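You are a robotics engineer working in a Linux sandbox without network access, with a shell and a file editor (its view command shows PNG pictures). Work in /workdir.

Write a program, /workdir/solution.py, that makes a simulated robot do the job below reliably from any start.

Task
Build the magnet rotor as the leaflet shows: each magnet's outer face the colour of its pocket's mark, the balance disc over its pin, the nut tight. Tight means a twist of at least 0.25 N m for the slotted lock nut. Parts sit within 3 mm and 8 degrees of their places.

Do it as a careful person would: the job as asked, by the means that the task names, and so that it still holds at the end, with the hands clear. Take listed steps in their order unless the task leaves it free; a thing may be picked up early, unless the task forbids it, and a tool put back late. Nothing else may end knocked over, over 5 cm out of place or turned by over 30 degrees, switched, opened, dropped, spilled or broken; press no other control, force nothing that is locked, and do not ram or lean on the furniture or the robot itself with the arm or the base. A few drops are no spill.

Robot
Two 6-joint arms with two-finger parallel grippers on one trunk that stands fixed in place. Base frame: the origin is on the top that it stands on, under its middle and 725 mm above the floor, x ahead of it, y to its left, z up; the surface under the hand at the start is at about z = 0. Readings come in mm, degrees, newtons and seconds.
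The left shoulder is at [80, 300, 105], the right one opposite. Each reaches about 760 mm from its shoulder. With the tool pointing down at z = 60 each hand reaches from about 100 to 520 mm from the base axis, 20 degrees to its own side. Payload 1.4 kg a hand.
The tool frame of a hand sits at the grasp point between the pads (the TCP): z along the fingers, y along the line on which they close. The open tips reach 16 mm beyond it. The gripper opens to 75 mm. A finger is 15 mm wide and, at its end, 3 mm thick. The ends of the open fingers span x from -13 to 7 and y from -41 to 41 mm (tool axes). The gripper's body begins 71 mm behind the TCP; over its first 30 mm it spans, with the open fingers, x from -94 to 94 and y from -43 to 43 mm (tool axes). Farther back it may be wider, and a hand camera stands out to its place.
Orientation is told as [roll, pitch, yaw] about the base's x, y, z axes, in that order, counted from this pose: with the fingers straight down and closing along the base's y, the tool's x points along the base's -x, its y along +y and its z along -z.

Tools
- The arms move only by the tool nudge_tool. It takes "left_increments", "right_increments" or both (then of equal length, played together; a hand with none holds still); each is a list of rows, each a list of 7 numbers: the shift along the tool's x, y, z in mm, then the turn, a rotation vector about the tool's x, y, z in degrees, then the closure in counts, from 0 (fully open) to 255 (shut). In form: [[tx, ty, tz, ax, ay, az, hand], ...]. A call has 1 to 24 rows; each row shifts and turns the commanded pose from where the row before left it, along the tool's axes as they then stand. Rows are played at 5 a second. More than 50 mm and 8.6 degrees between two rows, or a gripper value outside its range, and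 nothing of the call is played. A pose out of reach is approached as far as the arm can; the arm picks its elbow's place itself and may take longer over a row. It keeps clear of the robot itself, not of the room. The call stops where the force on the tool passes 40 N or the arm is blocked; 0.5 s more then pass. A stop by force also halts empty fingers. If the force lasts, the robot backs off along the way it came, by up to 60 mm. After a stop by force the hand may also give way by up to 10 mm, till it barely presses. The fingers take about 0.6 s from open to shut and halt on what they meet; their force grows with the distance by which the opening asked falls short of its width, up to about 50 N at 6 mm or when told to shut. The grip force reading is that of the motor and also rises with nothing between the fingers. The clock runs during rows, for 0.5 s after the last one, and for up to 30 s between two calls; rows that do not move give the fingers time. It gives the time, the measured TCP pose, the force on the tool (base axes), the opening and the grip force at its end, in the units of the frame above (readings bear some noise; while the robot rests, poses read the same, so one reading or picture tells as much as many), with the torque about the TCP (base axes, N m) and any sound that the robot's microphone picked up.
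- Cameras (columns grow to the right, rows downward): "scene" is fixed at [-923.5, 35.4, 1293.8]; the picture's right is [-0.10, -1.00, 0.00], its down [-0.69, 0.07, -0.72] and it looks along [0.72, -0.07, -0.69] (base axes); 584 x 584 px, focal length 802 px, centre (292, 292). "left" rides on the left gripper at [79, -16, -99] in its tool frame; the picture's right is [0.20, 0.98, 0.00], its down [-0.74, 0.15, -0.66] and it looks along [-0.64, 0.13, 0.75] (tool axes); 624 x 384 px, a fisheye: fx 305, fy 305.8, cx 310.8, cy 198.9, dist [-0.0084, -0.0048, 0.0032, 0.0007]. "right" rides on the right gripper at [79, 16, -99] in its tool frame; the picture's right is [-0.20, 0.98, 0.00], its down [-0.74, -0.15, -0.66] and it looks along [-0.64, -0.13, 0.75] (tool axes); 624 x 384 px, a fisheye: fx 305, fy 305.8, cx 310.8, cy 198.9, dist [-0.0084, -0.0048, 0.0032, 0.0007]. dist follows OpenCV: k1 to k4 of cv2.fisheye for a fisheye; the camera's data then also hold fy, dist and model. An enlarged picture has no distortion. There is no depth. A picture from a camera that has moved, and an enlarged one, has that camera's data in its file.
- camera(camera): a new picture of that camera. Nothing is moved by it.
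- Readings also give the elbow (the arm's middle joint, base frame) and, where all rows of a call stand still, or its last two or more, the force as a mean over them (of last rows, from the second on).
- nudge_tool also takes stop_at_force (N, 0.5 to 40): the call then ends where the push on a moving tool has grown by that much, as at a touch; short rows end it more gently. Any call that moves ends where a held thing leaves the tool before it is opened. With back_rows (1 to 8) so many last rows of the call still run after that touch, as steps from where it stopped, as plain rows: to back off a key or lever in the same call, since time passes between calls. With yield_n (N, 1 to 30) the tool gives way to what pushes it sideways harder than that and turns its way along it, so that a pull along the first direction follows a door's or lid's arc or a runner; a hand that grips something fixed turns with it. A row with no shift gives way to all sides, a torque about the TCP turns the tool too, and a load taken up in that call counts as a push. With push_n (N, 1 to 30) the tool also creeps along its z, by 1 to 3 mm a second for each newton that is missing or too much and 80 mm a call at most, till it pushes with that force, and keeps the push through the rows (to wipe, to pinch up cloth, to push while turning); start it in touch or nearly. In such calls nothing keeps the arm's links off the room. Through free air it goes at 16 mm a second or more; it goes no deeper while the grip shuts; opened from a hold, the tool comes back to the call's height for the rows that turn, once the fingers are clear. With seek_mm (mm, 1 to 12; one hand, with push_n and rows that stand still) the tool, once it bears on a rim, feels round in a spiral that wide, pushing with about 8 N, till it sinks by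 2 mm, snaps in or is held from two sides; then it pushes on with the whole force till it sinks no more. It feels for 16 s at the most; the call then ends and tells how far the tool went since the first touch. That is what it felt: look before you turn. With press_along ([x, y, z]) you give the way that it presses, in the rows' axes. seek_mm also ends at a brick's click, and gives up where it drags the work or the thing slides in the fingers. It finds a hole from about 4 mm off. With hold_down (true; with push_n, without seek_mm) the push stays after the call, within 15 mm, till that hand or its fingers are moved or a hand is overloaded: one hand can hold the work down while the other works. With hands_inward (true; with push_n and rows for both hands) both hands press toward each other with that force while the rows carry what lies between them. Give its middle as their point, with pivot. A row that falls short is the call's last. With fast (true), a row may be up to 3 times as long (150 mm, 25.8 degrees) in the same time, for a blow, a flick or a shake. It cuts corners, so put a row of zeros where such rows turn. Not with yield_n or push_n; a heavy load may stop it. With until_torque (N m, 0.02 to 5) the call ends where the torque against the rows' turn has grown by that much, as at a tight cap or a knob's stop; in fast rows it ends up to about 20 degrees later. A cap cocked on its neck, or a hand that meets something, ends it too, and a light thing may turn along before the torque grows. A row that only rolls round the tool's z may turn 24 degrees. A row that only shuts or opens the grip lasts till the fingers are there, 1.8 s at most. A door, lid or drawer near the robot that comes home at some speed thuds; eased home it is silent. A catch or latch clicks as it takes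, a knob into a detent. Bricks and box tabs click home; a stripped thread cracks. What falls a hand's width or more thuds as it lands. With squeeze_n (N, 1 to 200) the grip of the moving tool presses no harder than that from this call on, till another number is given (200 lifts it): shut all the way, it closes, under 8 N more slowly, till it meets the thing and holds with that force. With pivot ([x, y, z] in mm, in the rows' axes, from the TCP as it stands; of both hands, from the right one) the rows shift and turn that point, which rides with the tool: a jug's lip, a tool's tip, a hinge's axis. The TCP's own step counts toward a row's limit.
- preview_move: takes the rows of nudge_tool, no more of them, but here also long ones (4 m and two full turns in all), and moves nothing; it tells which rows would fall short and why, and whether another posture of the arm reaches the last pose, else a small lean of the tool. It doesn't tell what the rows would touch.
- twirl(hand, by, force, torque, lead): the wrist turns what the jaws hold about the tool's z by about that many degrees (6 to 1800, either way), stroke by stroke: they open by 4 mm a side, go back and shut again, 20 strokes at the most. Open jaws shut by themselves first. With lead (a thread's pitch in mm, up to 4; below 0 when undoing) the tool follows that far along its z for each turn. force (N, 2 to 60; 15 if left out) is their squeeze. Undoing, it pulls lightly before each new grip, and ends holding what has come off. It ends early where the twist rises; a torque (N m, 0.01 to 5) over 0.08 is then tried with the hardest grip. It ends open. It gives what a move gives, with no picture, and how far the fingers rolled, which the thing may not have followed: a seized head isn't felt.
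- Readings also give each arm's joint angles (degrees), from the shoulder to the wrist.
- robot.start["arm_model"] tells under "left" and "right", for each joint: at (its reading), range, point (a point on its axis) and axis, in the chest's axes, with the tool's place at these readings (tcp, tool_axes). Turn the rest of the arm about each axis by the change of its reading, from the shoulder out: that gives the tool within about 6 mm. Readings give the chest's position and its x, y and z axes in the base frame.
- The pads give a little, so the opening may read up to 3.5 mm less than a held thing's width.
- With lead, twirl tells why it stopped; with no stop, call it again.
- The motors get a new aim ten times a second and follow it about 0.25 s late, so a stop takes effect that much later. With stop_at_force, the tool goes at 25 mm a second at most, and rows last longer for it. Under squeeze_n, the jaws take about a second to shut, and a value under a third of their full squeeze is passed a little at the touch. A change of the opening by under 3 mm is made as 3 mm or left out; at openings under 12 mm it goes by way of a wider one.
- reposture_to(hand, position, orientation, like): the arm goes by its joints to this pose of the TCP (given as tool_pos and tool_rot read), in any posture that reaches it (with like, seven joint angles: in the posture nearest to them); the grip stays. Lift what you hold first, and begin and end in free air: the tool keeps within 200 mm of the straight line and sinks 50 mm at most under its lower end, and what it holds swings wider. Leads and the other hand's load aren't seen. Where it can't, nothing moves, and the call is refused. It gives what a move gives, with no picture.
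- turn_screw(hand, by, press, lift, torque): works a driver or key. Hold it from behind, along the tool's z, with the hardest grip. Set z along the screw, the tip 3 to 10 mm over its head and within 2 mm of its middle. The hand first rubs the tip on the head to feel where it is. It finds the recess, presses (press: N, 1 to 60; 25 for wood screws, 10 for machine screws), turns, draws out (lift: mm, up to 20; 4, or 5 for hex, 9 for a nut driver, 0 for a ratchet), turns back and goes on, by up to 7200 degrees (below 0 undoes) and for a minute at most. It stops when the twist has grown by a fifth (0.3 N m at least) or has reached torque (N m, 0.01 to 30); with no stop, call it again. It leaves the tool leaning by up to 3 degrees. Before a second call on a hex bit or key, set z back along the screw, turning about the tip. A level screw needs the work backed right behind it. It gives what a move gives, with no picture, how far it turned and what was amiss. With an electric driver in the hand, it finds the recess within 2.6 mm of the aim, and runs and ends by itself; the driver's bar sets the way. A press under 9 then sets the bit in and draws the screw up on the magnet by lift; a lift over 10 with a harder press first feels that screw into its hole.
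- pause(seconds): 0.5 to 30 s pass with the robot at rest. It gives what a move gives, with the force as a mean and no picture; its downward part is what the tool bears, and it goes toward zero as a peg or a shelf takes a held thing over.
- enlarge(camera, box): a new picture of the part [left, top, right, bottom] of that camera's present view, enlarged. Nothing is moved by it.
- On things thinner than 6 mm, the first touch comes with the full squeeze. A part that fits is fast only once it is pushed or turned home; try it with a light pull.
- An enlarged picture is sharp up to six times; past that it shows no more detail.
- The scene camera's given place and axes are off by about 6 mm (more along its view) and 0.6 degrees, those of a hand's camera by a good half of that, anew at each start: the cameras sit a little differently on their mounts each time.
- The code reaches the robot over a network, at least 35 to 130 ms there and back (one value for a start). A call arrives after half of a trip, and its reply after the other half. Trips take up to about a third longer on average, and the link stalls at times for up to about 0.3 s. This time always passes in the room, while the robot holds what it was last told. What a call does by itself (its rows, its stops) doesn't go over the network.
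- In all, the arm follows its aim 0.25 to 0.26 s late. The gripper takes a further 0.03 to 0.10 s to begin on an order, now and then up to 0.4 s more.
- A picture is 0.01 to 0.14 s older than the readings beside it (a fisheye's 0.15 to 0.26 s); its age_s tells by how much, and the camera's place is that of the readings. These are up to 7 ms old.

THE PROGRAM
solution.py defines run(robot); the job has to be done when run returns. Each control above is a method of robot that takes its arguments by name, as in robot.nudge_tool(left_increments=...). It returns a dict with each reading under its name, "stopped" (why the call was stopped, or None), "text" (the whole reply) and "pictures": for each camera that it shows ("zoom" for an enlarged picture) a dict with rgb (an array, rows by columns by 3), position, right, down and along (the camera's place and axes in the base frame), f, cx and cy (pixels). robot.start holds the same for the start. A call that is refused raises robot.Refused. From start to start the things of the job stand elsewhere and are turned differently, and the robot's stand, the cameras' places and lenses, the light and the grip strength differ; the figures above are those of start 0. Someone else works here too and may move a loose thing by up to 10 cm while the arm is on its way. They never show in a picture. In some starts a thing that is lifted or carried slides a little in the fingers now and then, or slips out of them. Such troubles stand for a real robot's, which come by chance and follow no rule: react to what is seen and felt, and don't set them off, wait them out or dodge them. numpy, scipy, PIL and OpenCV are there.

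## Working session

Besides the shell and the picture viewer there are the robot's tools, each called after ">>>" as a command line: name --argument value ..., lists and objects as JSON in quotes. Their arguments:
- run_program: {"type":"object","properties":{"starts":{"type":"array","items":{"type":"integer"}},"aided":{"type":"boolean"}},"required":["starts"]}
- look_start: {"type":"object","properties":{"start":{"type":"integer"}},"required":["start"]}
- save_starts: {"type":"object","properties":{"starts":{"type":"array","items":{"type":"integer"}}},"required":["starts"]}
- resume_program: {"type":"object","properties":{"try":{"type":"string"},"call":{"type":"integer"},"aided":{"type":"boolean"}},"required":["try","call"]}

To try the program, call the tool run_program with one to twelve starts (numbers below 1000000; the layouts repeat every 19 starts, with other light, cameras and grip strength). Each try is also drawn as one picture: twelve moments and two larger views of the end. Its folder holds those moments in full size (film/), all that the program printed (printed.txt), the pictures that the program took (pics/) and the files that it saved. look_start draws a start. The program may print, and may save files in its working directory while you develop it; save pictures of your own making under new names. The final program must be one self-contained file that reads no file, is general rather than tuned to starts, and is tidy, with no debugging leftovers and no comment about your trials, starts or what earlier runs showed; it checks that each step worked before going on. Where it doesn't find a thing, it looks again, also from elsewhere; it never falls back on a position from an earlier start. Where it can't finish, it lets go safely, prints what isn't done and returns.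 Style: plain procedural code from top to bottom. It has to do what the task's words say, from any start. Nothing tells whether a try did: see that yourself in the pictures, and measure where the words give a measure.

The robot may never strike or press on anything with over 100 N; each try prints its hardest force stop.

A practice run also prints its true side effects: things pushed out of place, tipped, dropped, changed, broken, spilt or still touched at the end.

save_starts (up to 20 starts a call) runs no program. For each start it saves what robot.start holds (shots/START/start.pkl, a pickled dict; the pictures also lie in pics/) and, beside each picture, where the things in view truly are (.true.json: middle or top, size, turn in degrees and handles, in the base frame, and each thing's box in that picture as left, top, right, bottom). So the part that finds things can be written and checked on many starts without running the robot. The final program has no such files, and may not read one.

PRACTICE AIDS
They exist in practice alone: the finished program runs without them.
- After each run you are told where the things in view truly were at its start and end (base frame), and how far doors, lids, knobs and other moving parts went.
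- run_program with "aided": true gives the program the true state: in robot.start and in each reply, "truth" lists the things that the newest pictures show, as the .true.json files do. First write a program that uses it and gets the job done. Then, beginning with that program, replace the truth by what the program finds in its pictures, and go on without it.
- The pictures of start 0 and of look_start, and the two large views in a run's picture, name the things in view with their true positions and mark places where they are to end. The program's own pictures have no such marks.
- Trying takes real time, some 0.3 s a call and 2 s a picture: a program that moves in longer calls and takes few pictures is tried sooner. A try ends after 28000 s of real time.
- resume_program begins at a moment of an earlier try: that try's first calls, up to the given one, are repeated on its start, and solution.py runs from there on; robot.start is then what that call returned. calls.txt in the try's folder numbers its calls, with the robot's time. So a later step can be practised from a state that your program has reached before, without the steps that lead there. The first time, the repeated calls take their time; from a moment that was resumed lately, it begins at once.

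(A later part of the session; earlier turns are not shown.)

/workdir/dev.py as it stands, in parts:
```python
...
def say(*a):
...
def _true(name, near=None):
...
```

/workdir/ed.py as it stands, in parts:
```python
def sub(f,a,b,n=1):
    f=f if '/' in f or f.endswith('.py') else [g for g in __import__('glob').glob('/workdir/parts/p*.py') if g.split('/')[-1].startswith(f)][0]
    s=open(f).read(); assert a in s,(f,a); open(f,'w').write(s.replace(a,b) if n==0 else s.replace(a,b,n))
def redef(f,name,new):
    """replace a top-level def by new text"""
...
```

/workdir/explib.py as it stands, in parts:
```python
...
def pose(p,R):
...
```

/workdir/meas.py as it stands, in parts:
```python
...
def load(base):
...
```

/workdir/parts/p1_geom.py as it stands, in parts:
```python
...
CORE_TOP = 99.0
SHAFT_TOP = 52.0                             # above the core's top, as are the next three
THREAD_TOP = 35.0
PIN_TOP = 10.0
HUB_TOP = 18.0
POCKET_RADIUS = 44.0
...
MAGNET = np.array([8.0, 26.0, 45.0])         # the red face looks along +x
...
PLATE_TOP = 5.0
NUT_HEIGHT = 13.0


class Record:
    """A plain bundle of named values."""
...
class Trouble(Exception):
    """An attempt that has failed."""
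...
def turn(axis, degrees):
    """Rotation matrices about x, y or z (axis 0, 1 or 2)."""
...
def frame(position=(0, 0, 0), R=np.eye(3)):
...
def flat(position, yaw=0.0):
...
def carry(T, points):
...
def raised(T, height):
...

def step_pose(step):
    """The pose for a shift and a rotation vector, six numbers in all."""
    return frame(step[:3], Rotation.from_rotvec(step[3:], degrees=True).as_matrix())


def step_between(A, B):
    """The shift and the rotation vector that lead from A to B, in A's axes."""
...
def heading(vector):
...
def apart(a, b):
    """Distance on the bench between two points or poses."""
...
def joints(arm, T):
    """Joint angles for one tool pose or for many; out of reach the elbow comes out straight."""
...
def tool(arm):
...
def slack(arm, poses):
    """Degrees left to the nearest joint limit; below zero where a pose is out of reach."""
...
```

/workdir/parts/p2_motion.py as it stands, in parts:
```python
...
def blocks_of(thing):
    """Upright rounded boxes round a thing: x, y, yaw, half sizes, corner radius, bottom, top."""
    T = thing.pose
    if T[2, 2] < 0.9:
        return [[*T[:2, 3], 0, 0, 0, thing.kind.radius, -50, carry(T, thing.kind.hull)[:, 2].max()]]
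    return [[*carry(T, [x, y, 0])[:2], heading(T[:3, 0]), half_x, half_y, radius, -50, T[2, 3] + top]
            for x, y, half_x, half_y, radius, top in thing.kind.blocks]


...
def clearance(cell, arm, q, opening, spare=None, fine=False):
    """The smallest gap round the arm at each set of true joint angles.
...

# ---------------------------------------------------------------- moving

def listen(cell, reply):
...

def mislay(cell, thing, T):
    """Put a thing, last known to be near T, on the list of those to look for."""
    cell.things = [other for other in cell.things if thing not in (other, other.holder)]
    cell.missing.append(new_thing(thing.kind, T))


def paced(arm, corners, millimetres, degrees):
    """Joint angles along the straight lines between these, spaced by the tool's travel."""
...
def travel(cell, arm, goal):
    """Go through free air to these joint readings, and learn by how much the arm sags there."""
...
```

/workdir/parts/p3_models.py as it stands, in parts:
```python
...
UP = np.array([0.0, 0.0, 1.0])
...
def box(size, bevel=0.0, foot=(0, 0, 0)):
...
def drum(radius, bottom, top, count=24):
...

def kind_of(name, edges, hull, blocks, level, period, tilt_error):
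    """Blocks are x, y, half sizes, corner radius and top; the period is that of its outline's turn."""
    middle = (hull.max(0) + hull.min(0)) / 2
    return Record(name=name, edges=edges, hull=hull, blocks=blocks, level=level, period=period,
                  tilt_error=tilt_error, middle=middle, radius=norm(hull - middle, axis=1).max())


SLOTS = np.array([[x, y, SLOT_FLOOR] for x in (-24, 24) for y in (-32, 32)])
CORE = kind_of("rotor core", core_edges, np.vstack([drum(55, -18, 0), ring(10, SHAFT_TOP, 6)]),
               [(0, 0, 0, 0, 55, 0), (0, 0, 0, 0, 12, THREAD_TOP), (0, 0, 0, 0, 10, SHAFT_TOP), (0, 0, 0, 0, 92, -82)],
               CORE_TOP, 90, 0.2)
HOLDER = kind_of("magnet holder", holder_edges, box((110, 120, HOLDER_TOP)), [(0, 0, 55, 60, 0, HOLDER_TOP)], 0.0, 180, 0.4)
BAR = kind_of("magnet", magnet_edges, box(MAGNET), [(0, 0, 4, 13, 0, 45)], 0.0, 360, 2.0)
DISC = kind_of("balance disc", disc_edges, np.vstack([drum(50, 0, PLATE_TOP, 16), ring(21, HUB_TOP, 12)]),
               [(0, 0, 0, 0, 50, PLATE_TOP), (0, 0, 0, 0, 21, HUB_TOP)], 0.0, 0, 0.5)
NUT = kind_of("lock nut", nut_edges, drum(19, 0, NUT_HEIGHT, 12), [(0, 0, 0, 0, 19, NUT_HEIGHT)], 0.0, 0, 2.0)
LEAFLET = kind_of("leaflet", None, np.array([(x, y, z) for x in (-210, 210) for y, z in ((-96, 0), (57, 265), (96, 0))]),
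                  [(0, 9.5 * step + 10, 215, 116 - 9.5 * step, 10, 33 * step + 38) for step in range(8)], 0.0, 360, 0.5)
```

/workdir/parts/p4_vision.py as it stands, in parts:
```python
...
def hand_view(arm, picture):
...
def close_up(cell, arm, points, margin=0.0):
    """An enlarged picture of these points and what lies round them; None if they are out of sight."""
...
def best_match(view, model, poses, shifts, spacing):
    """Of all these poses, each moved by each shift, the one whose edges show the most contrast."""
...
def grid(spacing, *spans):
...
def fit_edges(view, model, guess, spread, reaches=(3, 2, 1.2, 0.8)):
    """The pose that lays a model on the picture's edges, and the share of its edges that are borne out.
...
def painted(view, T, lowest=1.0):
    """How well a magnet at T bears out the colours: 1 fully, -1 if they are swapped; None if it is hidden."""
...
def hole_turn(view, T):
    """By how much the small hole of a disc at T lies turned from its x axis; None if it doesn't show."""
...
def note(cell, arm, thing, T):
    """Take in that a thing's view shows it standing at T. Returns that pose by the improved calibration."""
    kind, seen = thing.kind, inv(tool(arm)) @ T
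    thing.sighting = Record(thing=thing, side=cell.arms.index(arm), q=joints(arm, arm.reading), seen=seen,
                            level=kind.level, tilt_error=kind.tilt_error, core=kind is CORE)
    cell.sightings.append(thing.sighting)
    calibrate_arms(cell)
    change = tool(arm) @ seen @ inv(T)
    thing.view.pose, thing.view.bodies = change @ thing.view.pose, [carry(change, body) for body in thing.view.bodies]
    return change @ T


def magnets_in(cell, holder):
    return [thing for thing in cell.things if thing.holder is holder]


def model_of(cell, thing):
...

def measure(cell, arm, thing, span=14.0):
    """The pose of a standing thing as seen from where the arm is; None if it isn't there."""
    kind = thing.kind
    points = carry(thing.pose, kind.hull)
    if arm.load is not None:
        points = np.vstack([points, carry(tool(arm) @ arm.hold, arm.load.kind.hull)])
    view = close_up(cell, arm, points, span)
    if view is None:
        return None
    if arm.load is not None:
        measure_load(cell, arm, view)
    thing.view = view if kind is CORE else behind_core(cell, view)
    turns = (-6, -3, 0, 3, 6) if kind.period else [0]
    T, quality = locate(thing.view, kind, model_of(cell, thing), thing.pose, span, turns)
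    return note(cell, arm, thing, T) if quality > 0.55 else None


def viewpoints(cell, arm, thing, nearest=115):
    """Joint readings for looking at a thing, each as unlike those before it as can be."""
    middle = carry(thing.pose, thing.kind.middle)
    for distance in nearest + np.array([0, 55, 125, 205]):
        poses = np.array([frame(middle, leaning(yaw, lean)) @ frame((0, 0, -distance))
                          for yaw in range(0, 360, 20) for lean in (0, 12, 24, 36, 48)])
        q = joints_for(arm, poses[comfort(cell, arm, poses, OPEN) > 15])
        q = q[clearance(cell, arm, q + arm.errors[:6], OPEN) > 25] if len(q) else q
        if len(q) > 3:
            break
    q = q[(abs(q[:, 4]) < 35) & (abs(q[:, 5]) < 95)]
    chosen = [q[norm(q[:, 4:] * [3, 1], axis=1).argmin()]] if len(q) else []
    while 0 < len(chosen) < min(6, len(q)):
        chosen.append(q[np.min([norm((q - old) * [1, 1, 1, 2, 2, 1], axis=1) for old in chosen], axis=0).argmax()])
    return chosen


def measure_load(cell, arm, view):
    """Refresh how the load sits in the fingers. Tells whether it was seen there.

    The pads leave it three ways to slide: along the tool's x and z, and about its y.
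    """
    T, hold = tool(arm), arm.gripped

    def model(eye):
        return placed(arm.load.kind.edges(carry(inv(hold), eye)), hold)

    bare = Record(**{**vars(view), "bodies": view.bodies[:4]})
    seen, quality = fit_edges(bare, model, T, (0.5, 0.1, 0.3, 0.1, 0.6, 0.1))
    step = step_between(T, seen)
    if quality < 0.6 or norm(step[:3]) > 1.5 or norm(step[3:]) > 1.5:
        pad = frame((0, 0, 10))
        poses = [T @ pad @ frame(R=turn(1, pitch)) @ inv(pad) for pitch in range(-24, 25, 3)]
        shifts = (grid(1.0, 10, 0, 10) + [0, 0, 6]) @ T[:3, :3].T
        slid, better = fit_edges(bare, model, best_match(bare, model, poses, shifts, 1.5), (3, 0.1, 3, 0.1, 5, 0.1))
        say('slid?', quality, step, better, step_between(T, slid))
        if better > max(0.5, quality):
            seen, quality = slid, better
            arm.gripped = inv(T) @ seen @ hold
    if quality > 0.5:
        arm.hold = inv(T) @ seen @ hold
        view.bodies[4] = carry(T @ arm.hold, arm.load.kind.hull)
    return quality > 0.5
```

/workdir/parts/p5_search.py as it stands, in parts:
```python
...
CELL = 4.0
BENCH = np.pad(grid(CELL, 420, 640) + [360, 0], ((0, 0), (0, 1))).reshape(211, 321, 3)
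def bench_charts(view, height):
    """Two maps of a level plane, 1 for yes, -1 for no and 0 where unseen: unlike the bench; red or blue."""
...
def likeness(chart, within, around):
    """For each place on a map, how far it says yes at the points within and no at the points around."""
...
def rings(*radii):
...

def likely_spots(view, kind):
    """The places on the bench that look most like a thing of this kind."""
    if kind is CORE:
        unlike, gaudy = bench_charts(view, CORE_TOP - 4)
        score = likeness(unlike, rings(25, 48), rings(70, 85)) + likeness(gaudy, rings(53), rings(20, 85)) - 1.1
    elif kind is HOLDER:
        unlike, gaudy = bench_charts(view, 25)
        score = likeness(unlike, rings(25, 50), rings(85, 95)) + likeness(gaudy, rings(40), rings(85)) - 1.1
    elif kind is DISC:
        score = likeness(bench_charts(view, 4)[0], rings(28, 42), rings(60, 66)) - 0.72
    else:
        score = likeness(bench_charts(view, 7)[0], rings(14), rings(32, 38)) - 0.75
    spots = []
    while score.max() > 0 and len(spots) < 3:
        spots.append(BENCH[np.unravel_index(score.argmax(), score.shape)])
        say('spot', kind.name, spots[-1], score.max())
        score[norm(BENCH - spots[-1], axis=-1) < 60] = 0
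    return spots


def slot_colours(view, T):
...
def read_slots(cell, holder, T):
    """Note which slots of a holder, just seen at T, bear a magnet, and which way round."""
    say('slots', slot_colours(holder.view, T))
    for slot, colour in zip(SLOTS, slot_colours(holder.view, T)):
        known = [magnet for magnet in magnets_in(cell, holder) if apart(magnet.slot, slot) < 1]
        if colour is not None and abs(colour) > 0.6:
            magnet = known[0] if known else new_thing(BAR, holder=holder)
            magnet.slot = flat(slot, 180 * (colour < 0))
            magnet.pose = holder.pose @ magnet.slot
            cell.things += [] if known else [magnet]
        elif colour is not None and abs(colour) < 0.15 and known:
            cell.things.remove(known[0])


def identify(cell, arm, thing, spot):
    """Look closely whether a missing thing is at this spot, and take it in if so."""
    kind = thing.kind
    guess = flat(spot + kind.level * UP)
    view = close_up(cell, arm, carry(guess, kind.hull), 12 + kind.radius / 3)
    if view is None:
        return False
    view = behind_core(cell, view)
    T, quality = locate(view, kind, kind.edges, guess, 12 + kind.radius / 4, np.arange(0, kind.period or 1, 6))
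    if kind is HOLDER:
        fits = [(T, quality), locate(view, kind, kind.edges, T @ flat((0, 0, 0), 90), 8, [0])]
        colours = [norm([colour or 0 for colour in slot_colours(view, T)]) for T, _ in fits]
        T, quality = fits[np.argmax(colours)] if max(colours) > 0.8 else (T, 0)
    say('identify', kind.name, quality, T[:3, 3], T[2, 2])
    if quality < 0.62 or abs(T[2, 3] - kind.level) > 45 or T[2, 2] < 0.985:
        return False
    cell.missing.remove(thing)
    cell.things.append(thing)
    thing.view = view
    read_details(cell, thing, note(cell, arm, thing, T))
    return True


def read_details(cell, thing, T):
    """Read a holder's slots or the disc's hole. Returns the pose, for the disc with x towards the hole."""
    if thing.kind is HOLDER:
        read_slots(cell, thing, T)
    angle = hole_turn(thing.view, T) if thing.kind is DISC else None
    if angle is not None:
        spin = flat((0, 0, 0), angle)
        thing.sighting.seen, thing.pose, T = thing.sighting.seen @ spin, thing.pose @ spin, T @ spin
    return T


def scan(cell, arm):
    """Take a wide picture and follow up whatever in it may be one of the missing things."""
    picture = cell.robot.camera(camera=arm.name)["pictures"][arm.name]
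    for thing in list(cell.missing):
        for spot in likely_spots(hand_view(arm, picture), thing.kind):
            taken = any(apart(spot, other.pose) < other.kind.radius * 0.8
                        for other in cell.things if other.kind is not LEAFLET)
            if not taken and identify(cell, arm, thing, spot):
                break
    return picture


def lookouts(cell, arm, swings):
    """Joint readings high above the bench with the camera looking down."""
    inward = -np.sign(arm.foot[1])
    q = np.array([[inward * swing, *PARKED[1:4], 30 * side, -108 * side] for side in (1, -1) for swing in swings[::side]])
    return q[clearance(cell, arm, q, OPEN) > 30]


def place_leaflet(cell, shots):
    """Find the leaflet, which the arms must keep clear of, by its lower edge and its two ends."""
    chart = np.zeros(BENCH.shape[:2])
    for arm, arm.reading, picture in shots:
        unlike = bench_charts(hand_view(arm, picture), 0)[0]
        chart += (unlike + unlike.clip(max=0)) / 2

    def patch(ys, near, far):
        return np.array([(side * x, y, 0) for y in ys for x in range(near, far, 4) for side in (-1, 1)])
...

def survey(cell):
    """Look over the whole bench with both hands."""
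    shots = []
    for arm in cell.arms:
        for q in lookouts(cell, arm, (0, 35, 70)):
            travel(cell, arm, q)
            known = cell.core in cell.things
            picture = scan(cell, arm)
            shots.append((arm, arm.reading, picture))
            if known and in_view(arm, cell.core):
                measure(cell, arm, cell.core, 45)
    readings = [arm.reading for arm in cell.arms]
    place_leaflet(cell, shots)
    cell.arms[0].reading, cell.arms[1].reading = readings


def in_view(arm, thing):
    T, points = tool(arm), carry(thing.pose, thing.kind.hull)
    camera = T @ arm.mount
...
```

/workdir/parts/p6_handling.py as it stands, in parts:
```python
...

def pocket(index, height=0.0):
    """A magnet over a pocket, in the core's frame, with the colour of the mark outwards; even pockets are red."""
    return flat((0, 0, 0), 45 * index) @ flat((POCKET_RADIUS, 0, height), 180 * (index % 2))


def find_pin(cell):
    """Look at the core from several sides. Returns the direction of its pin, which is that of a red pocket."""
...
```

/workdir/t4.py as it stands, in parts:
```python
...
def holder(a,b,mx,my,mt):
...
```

```bash
cd /workdir && cp -r parts parts_v1
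cat > tmp/edit1.py <<'E'
import sys; sys.path.insert(0,'/workdir')
from ed import sub, redef
sub('p1','''SHAFT_TOP = 52.0                             # above the core's top, as are the next three
THREAD_TOP = 35.0
''','''SHAFT_TOP = 52.0                             # above the core's top, as are the next three
NUT_CATCH = 24.0                             # where the thread takes hold of the nut
''')
sub('p1','''NUT_HEIGHT = 13.0
''','''NUT_HEIGHT = 13.0
PITCH = 1.5
RELEASE_DEPTH = 22.0                         # from this deep in its pocket a magnet slides home
''')
sub('p1','''def step_pose(step):''','''def spun(T, point, yaw):
    """T turned about the upright through one of its points."""
    pivot = carry(T, point)
    return flat(pivot, yaw) @ frame(-pivot) @ T


def step_pose(step):''')
sub('p3','(0, 0, 0, 0, 12, THREAD_TOP), (0, 0, 0, 0, 10, SHAFT_TOP)','(0, 0, 0, 0, 12, 35), (0, 0, 0, 0, 10, SHAFT_TOP)')
sub('p2','''    if T[2, 2] < 0.9:
        return [[*T[:2, 3], 0, 0, 0, thing.kind.radius, -50, carry(T, thing.kind.hull)[:, 2].max()]]''',
'''    if T[2, 2] < 0.98:
        top = carry(T, thing.kind.hull)[:, 2].max()
        return [[*carry(T, thing.kind.middle)[:2], 0, 0, 0, thing.kind.radius, -50, top]]''')
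redef('p2','mislay','''
def mislay(cell, thing, T):
    """Put a thing, last known to be near T, on the list of those to look for."""
    cell.things = [other for other in cell.things if thing not in (other, other.holder)]
    thing.pose, thing.holder, thing.sighting = T, None, None
    cell.missing.append(thing)
''')
sub('p2','''# ---------------------------------------------------------------- moving
''','''def within_reach(cell, arm, T):
    q = joints(arm, T[None])
    return slack(arm, T) > 0 and clearance(cell, arm, q, arm.width, fine=True)[0] > -2


# ---------------------------------------------------------------- moving
''')

# ---- vision
redef('p4','behind_core','''
def behind(view, bodies):
    """The same view with these bodies in the way."""
    return Record(**{**vars(view), "bodies": list(bodies)})


def core_bodies(cell):
    bodies = [drum(55.5, -62, -1, 16), drum(11, 0, SHAFT_TOP, 8)]
    return [carry(cell.core.pose, body) for body in bodies] if cell.core in cell.things else []
''')
redef('p4','new_thing','''
def new_thing(kind, pose=None, holder=None):
    """A thing that rides on a holder or on the core has its slot there; a handled one may lie anyhow."""
    return Record(kind=kind, pose=pose, holder=holder, slot=None, handled=kind is BAR, sighting=None, view=None)
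''')
sub('p4','''    kind, seen = thing.kind, inv(tool(arm)) @ T
''','''    if thing.handled:
        thing.pose = T
        return T
    kind, seen = thing.kind, inv(tool(arm)) @ T
''')
sub('p4','def magnets_in(cell, holder):','def riders(cell, holder):')
sub('p4','magnets_in(','riders(',0); sub('p5','magnets_in(','riders(',0)
redef('p4','locate','''
def locate(view, thing, model, guesses, span):
    """Fit a thing within a span of one of these poses. Returns its pose and the quality of the fit."""
    spacing = max(2.0, span / 12)
    shifts = np.pad(grid(spacing, span, span), ((0, 0), (0, 1)))
    tilt = 8 if thing.handled else 3
    return fit_edges(view, model, best_match(view, model, guesses, shifts, spacing),
                     (20, 20, 15, tilt, tilt, 10 if thing.kind.period else 0.01), (2 * spacing, 3, 2, 1.2, 0.8))
''')
redef('p4','measure','''
def measure(cell, arm, thing, span=14.0):
    """The pose of a thing as seen from where the arm is; None if it isn't there."""
    kind = thing.kind
    points = carry(thing.pose, kind.hull)
    if arm.load is not None:
        points = np.vstack([points, carry(tool(arm) @ arm.hold, arm.load.kind.hull)])
    view = close_up(cell, arm, points, span)
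    if view is None:
        return None
    if arm.load is not None:
        measure_load(cell, arm, view)
    hiding = [carry(rider.pose, rider.kind.hull) for rider in riders(cell, thing)] if kind is CORE else core_bodies(cell)
    thing.view = behind(view, view.bodies + hiding)
    guesses = [spun(thing.pose, kind.middle, yaw) for yaw in ((-6, -3, 0, 3, 6) if kind.period else [0])]
    T, quality = locate(thing.view, thing, model_of(cell, thing), guesses, span)
    return note(cell, arm, thing, T) if quality > 0.55 else None


def measure_on_shaft(cell, thing, core):
    """Find the disc or the nut on the shaft in the core's latest view. Tells whether it is there."""
    view, model = cell.core.view, thing.kind.edges
    view = behind(view, view.bodies[:4] + core_bodies(cell))
    yaw = heading((inv(core) @ thing.pose)[:3, 0])
    heights = np.arange(0 if thing.kind is DISC else HUB_TOP, 42, 1.0)
    guess = best_match(view, model, [core @ flat((0, 0, 0), yaw)], np.outer(heights, core[:3, 2]), 1.5)
    T, quality = fit_edges(view, model, guess, (0.7, 0.7, 4, 2, 2, 0.01))
    slot = inv(core) @ T
    say('on shaft', thing.kind.name, quality, step_between(np.eye(4), slot), _true(thing.kind.name))
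    if quality < 0.5 or norm(slot[:2, 3]) > 3:
        return False
    angle = hole_turn(view, T) if thing.kind is DISC else None
    thing.holder, thing.slot = cell.core, flat(slot[2, 3] * UP, yaw + (angle or 0))
    thing.pose = cell.core.pose @ thing.slot
    return True
''')
sub('p4','''    """Refresh how the load sits in the fingers. Tells whether it was seen there.
''','''    """Refresh how the load sits in the fingers, and note whether it was seen there.
''')
sub('p4','''    bare = Record(**{**vars(view), "bodies": view.bodies[:4]})
''','''    bare = behind(view, view.bodies[:4] + core_bodies(cell))
''')
sub('p4','''    if quality > 0.5:
        arm.hold = inv(T) @ seen @ hold
        view.bodies[4] = carry(T @ arm.hold, arm.load.kind.hull)
    return quality > 0.5''','''    arm.load_seen = quality > 0.5
    if arm.load_seen:
        arm.hold = inv(T) @ seen @ hold
        view.bodies[4] = carry(T @ arm.hold, arm.load.kind.hull)''')

# ---- search
redef('p5','likely_spots','''
def likely_spots(cell, view, thing):
    """The places on the bench that look most like this thing."""
    kind = thing.kind
    if thing.handled:
        view = behind(view, view.bodies + core_bodies(cell) + [
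            carry(other.pose, box((18, 36, 52)) if other.kind is BAR else 1.06 * other.kind.hull)
            for other in cell.things if other.kind in (BAR, LEAFLET)])
    if kind is CORE:
        unlike, gaudy = bench_charts(view, CORE_TOP - 4)
        score = likeness(unlike, rings(25, 48), rings(70, 85)) + likeness(gaudy, rings(53), rings(20, 85)) - 1.1
    elif kind is HOLDER:
        unlike, gaudy = bench_charts(view, 25)
        score = likeness(unlike, rings(25, 50), rings(85, 95)) + likeness(gaudy, rings(40), rings(85)) - 1.1
    elif kind is BAR:
        score = likeness(bench_charts(view, 14)[1], rings(6, 14), rings(50)) - 0.55
    elif kind is DISC:
        score = likeness(bench_charts(view, 4)[0], rings(28, 42), rings(60, 66)) - 0.72 + 0.25 * thing.handled
    else:
        score = likeness(bench_charts(view, 7)[0], rings(14), rings(32, 38)) - 0.75 + 0.25 * thing.handled
    spots = []
    while score.max() > 0 and len(spots) < 3:
        spots.append(BENCH[np.unravel_index(score.argmax(), score.shape)])
        say('spot', kind.name, spots[-1], score.max())
        score[norm(BENCH - spots[-1], axis=-1) < 60] = 0
    return spots


def resting_poses(thing, spot):
    """The ways in which a thing may rest on a level surface, with its middle over this spot."""
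    kind = thing.kind
    attitudes = [turn(2, yaw) for yaw in np.arange(0, kind.period or 1, 10 if kind is BAR else 6)]
    if kind is BAR:
        attitudes += [turn(2, yaw) @ R for yaw in range(0, 180, 10)
                      for R in (turn(1, 90), turn(1, -90), turn(0, 90), turn(0, -90))]
    elif kind is DISC and thing.handled:
        attitudes += [turn(2, yaw) @ turn(1, tilt) for yaw in range(0, 360, 30) for tilt in (12, 24)]
    elif kind is NUT and thing.handled:
        attitudes += [turn(2, yaw) @ turn(1, 90) for yaw in range(0, 360, 15)]
    poses = [frame(spot, R) @ frame(-kind.middle) for R in attitudes]
    return [raised(T, spot[2] - carry(T, kind.hull)[:, 2].min()) for T in poses]
''')
redef('p5','identify','''
def read_pockets(cell, T):
    """Note which pockets of the core, just seen at T, have a magnet flush in them, the right way round."""
    view = behind(cell.core.view, cell.core.view.bodies + core_bodies(cell)[1:])
    colours = [painted(view, T @ pocket(index, -MAGNET[2]), MAGNET[2]) for index in range(8)]
    say('pockets', [c if c is None else round(float(c), 2) for c in colours])
    cell.filled |= {index for index, colour in enumerate(colours) if colour is not None and colour > 0.6}


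def count_magnets(cell):
    """Keep a magnet on the missing list just as long as fewer than eight are accounted for."""
    lost = [thing for thing in cell.missing if thing.kind is BAR]
    complete = len(cell.filled) + len(all_of(cell, BAR)) >= 8
    if complete:
        cell.missing = [thing for thing in cell.missing if thing not in lost]
    elif not cell.missing:
        cell.missing.append(new_thing(BAR, min(all_of(cell, HOLDER), key=lambda holder: len(riders(cell, holder))).pose))


def plausible(cell, thing, view, T):
    """Whether a thing may truly lie as it was fitted."""
    if not thing.handled:
        return abs(T[2, 3] - thing.kind.level) < 45 and T[2, 2] > 0.985
    lowest = carry(T, thing.kind.hull)[:, 2].min()
    if not -12 < lowest < (CORE_TOP + 25 if apart(T, cell.core.pose) < 75 else 32):
        return False
    if thing.kind is not BAR:
        return True
    taken = [carry(holder.pose, slot + BAR.middle) for holder in all_of(cell, HOLDER) for slot in SLOTS if T[2, 2] > 0.9]
    taken += [carry(other.pose, BAR.middle) for other in all_of(cell, BAR)]
    return (painted(view, T) or 0) > 0.6 and all(norm(carry(T, BAR.middle) - place) > 12 for place in taken)


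def identify(cell, arm, thing, spot, span=0.0):
    """Look closely whether a missing thing is at this spot, and take it in if so."""
    kind = thing.kind
    guesses = resting_poses(thing, spot) if thing.handled else [
        flat(spot + kind.level * UP, yaw) for yaw in np.arange(0, kind.period or 1, 6)]
    span += 12 + kind.radius / 4
    view = close_up(cell, arm, np.vstack([carry(T, kind.hull) for T in guesses[::1 if thing.handled else 99]]), span + 4)
    if view is None:
        return False
    view = behind(view, view.bodies + core_bodies(cell))
    T, quality = locate(view, thing, kind.edges, guesses, span)
    if kind is HOLDER:
        fits = [(T, quality), locate(view, thing, kind.edges, [T @ flat((0, 0, 0), 90)], 8)]
        colours = [norm([colour or 0 for colour in slot_colours(view, T)]) for T, _ in fits]
        T, quality = fits[np.argmax(colours)] if max(colours) > 0.8 else (T, 0)
    say('identify', kind.name, quality, T[:3, 3], T[2, :3], _true(kind.name, T[:3, 3]))
    if quality < 0.62 or not plausible(cell, thing, view, T):
        return False
    cell.missing.remove(thing)
    cell.things.append(thing)
    thing.view = view
    read_details(cell, thing, note(cell, arm, thing, T))
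    return True
''')
redef('p5','read_details','''
def read_details(cell, thing, T):
    """Read a holder's slots, the core's pockets or the disc's hole. Returns the pose, the disc's with x to the hole."""
    if thing.kind is HOLDER:
        read_slots(cell, thing, T)
    if thing.kind is CORE:
        read_pockets(cell, T)
    spin = flat((0, 0, 0), (hole_turn(thing.view, T) or 0) if thing.kind is DISC else 0)
    thing.pose = thing.pose @ spin
    if thing.sighting is not None:
        thing.sighting.seen = thing.sighting.seen @ spin
    return T @ spin


def look_in_fixtures(cell, arm, thing):
    """See whether a missing thing has come to sit in a slot, in a pocket or on the shaft. Tells whether it has."""
    for base in [cell.core] + (all_of(cell, HOLDER) if thing.kind is BAR else []):
        T = measure(cell, arm, base, 20) if in_view(arm, base) else None
        if T is not None and thing.kind is BAR:
            read_details(cell, base, T)
            count_magnets(cell)
        elif T is not None and measure_on_shaft(cell, thing, T):
            cell.missing.remove(thing)
            cell.things.append(thing)
        if thing not in cell.missing:
            return True
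    return False
''')
redef('p5','scan','''
def scan(cell, arm):
    """Take a wide picture and follow up whatever in it may be one of the missing things."""
    picture = cell.robot.camera(camera=arm.name)["pictures"][arm.name]
    for thing in list(cell.missing):
        if thing not in cell.missing or thing.handled and look_in_fixtures(cell, arm, thing):
            continue
        for spot in likely_spots(cell, hand_view(arm, picture), thing):
            taken = any(apart(spot, other.pose) < other.kind.radius * 0.8
                        for other in cell.things if other.kind is not LEAFLET)
            if (thing.handled or not taken) and identify(cell, arm, thing, spot):
                break
    return picture
''')
sub('p5','''    """Find the leaflet, which the arms must keep clear of, by its lower edge and its two ends."""
    chart = np.zeros(BENCH.shape[:2])
    for arm, arm.reading, picture in shots:
        unlike = bench_charts(hand_view(arm, picture), 0)[0]
        chart += (unlike + unlike.clip(max=0)) / 2

''','''    """Find the leaflet, which the arms must keep clear of, by its lower edge and its two ends."""
''')
sub('p5','def place_leaflet(cell, shots):','def place_leaflet(cell, chart):')
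redef('p5','survey','''
def survey(cell):
    """Look over the whole bench with both hands, and note where it is bare."""
    shots = []
    for arm in cell.arms:
        for q in lookouts(cell, arm, (0, 35, 70)):
            travel(cell, arm, q)
            known = cell.core in cell.things
            shots.append((arm, arm.reading, scan(cell, arm)))
            if known and in_view(arm, cell.core):
                measure(cell, arm, cell.core, 45)
    chart = np.zeros(BENCH.shape[:2], np.float32)
    for arm, reading, picture in shots:
        unlike = bench_charts(hand_view(Record(**{**vars(arm), "reading": reading}), picture), 0)[0]
        chart += (unlike + unlike.clip(max=0)) / 2
    place_leaflet(cell, chart)
    cell.room = CELL * cv2.distanceTransform(np.uint8(cv2.blur(chart, (5, 5)) < -0.1), cv2.DIST_L2, 5)
''')
redef('p5','search','''
def search_near(cell, thing):
    """Look for a thing round the place where it was last known to be."""
    below = thing.pose[:3, 3] * [1, 1, 0]
    by_core = thing.handled and apart(below, cell.core.pose) < 110
    target = cell.core if by_core else new_thing(thing.kind, flat(below))
    for arm in sorted(cell.arms, key=lambda arm: apart(arm.foot, below)):
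        for q in viewpoints(cell, arm, target, 200)[:3]:
            travel(cell, arm, q)
            scan(cell, arm)
            for spot in [below] * thing.handled + [cell.core.pose[:3, 3]] * int(by_core):
                if thing in cell.missing:
                    identify(cell, arm, thing, spot, 40)
            if thing not in cell.missing:
                return


def search(cell):
    """Look for the missing things: first where they were, then everywhere."""
    for thing in list(cell.missing):
        if thing in cell.missing and thing.pose is not None:
            search_near(cell, thing)
    for swings in ((-25, 17, 52), (0, 35, 70)):
        for arm in cell.arms:
            for q in lookouts(cell, arm, swings):
                if cell.missing:
                    travel(cell, arm, q)
                    scan(cell, arm)
    if cell.missing:
        raise Trouble("not found: " + ", ".join(thing.kind.name for thing in cell.missing))
''')
sub('p4','def riders(cell, holder):','''def all_of(cell, kind):
    return [thing for thing in cell.things if thing.kind is kind]


def riders(cell, holder):''')
sub('p3','''def kind_of(''','''def pocket(index, height=0.0):
    """A magnet over a pocket, in the core's frame, with the colour of the mark outwards; even pockets are red."""
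    return flat((0, 0, 0), 45 * index) @ flat((POCKET_RADIUS, 0, height), 180 * (index % 2))


def kind_of(''')
E
python tmp/edit1.py && sed -n '/^def place_leaflet/,/^def survey/p' parts/p5_search.py
```

```text
def place_leaflet(cell, chart):
    """Find the leaflet, which the arms must keep clear of, by its lower edge and its two ends."""
    def patch(ys, near, far):
        return np.array([(side * x, y, 0) for y in ys for x in range(near, far, 4) for side in (-1, 1)])

    within = np.vstack([patch((-84, -70), 0, 200), patch(range(-88, -60, 2), 170, 200)])
    around = np.vstack([patch((-108, -122), 0, 200), patch(range(-104, -76, 2), 225, 255)])
    scores = np.array([likeness(chart.clip(-1, 1), within @ turn(2, yaw).T, around @ turn(2, yaw).T)
                       for yaw in range(0, 360, 3)])
    step, *place = np.unravel_index(scores.argmax(), scores.shape)
    cell.things.append(new_thing(LEAFLET, flat(BENCH[tuple(place)], 3 * step)))
    say('leaflet', BENCH[tuple(place)], 3 * step, scores.max())


def survey(cell):
```

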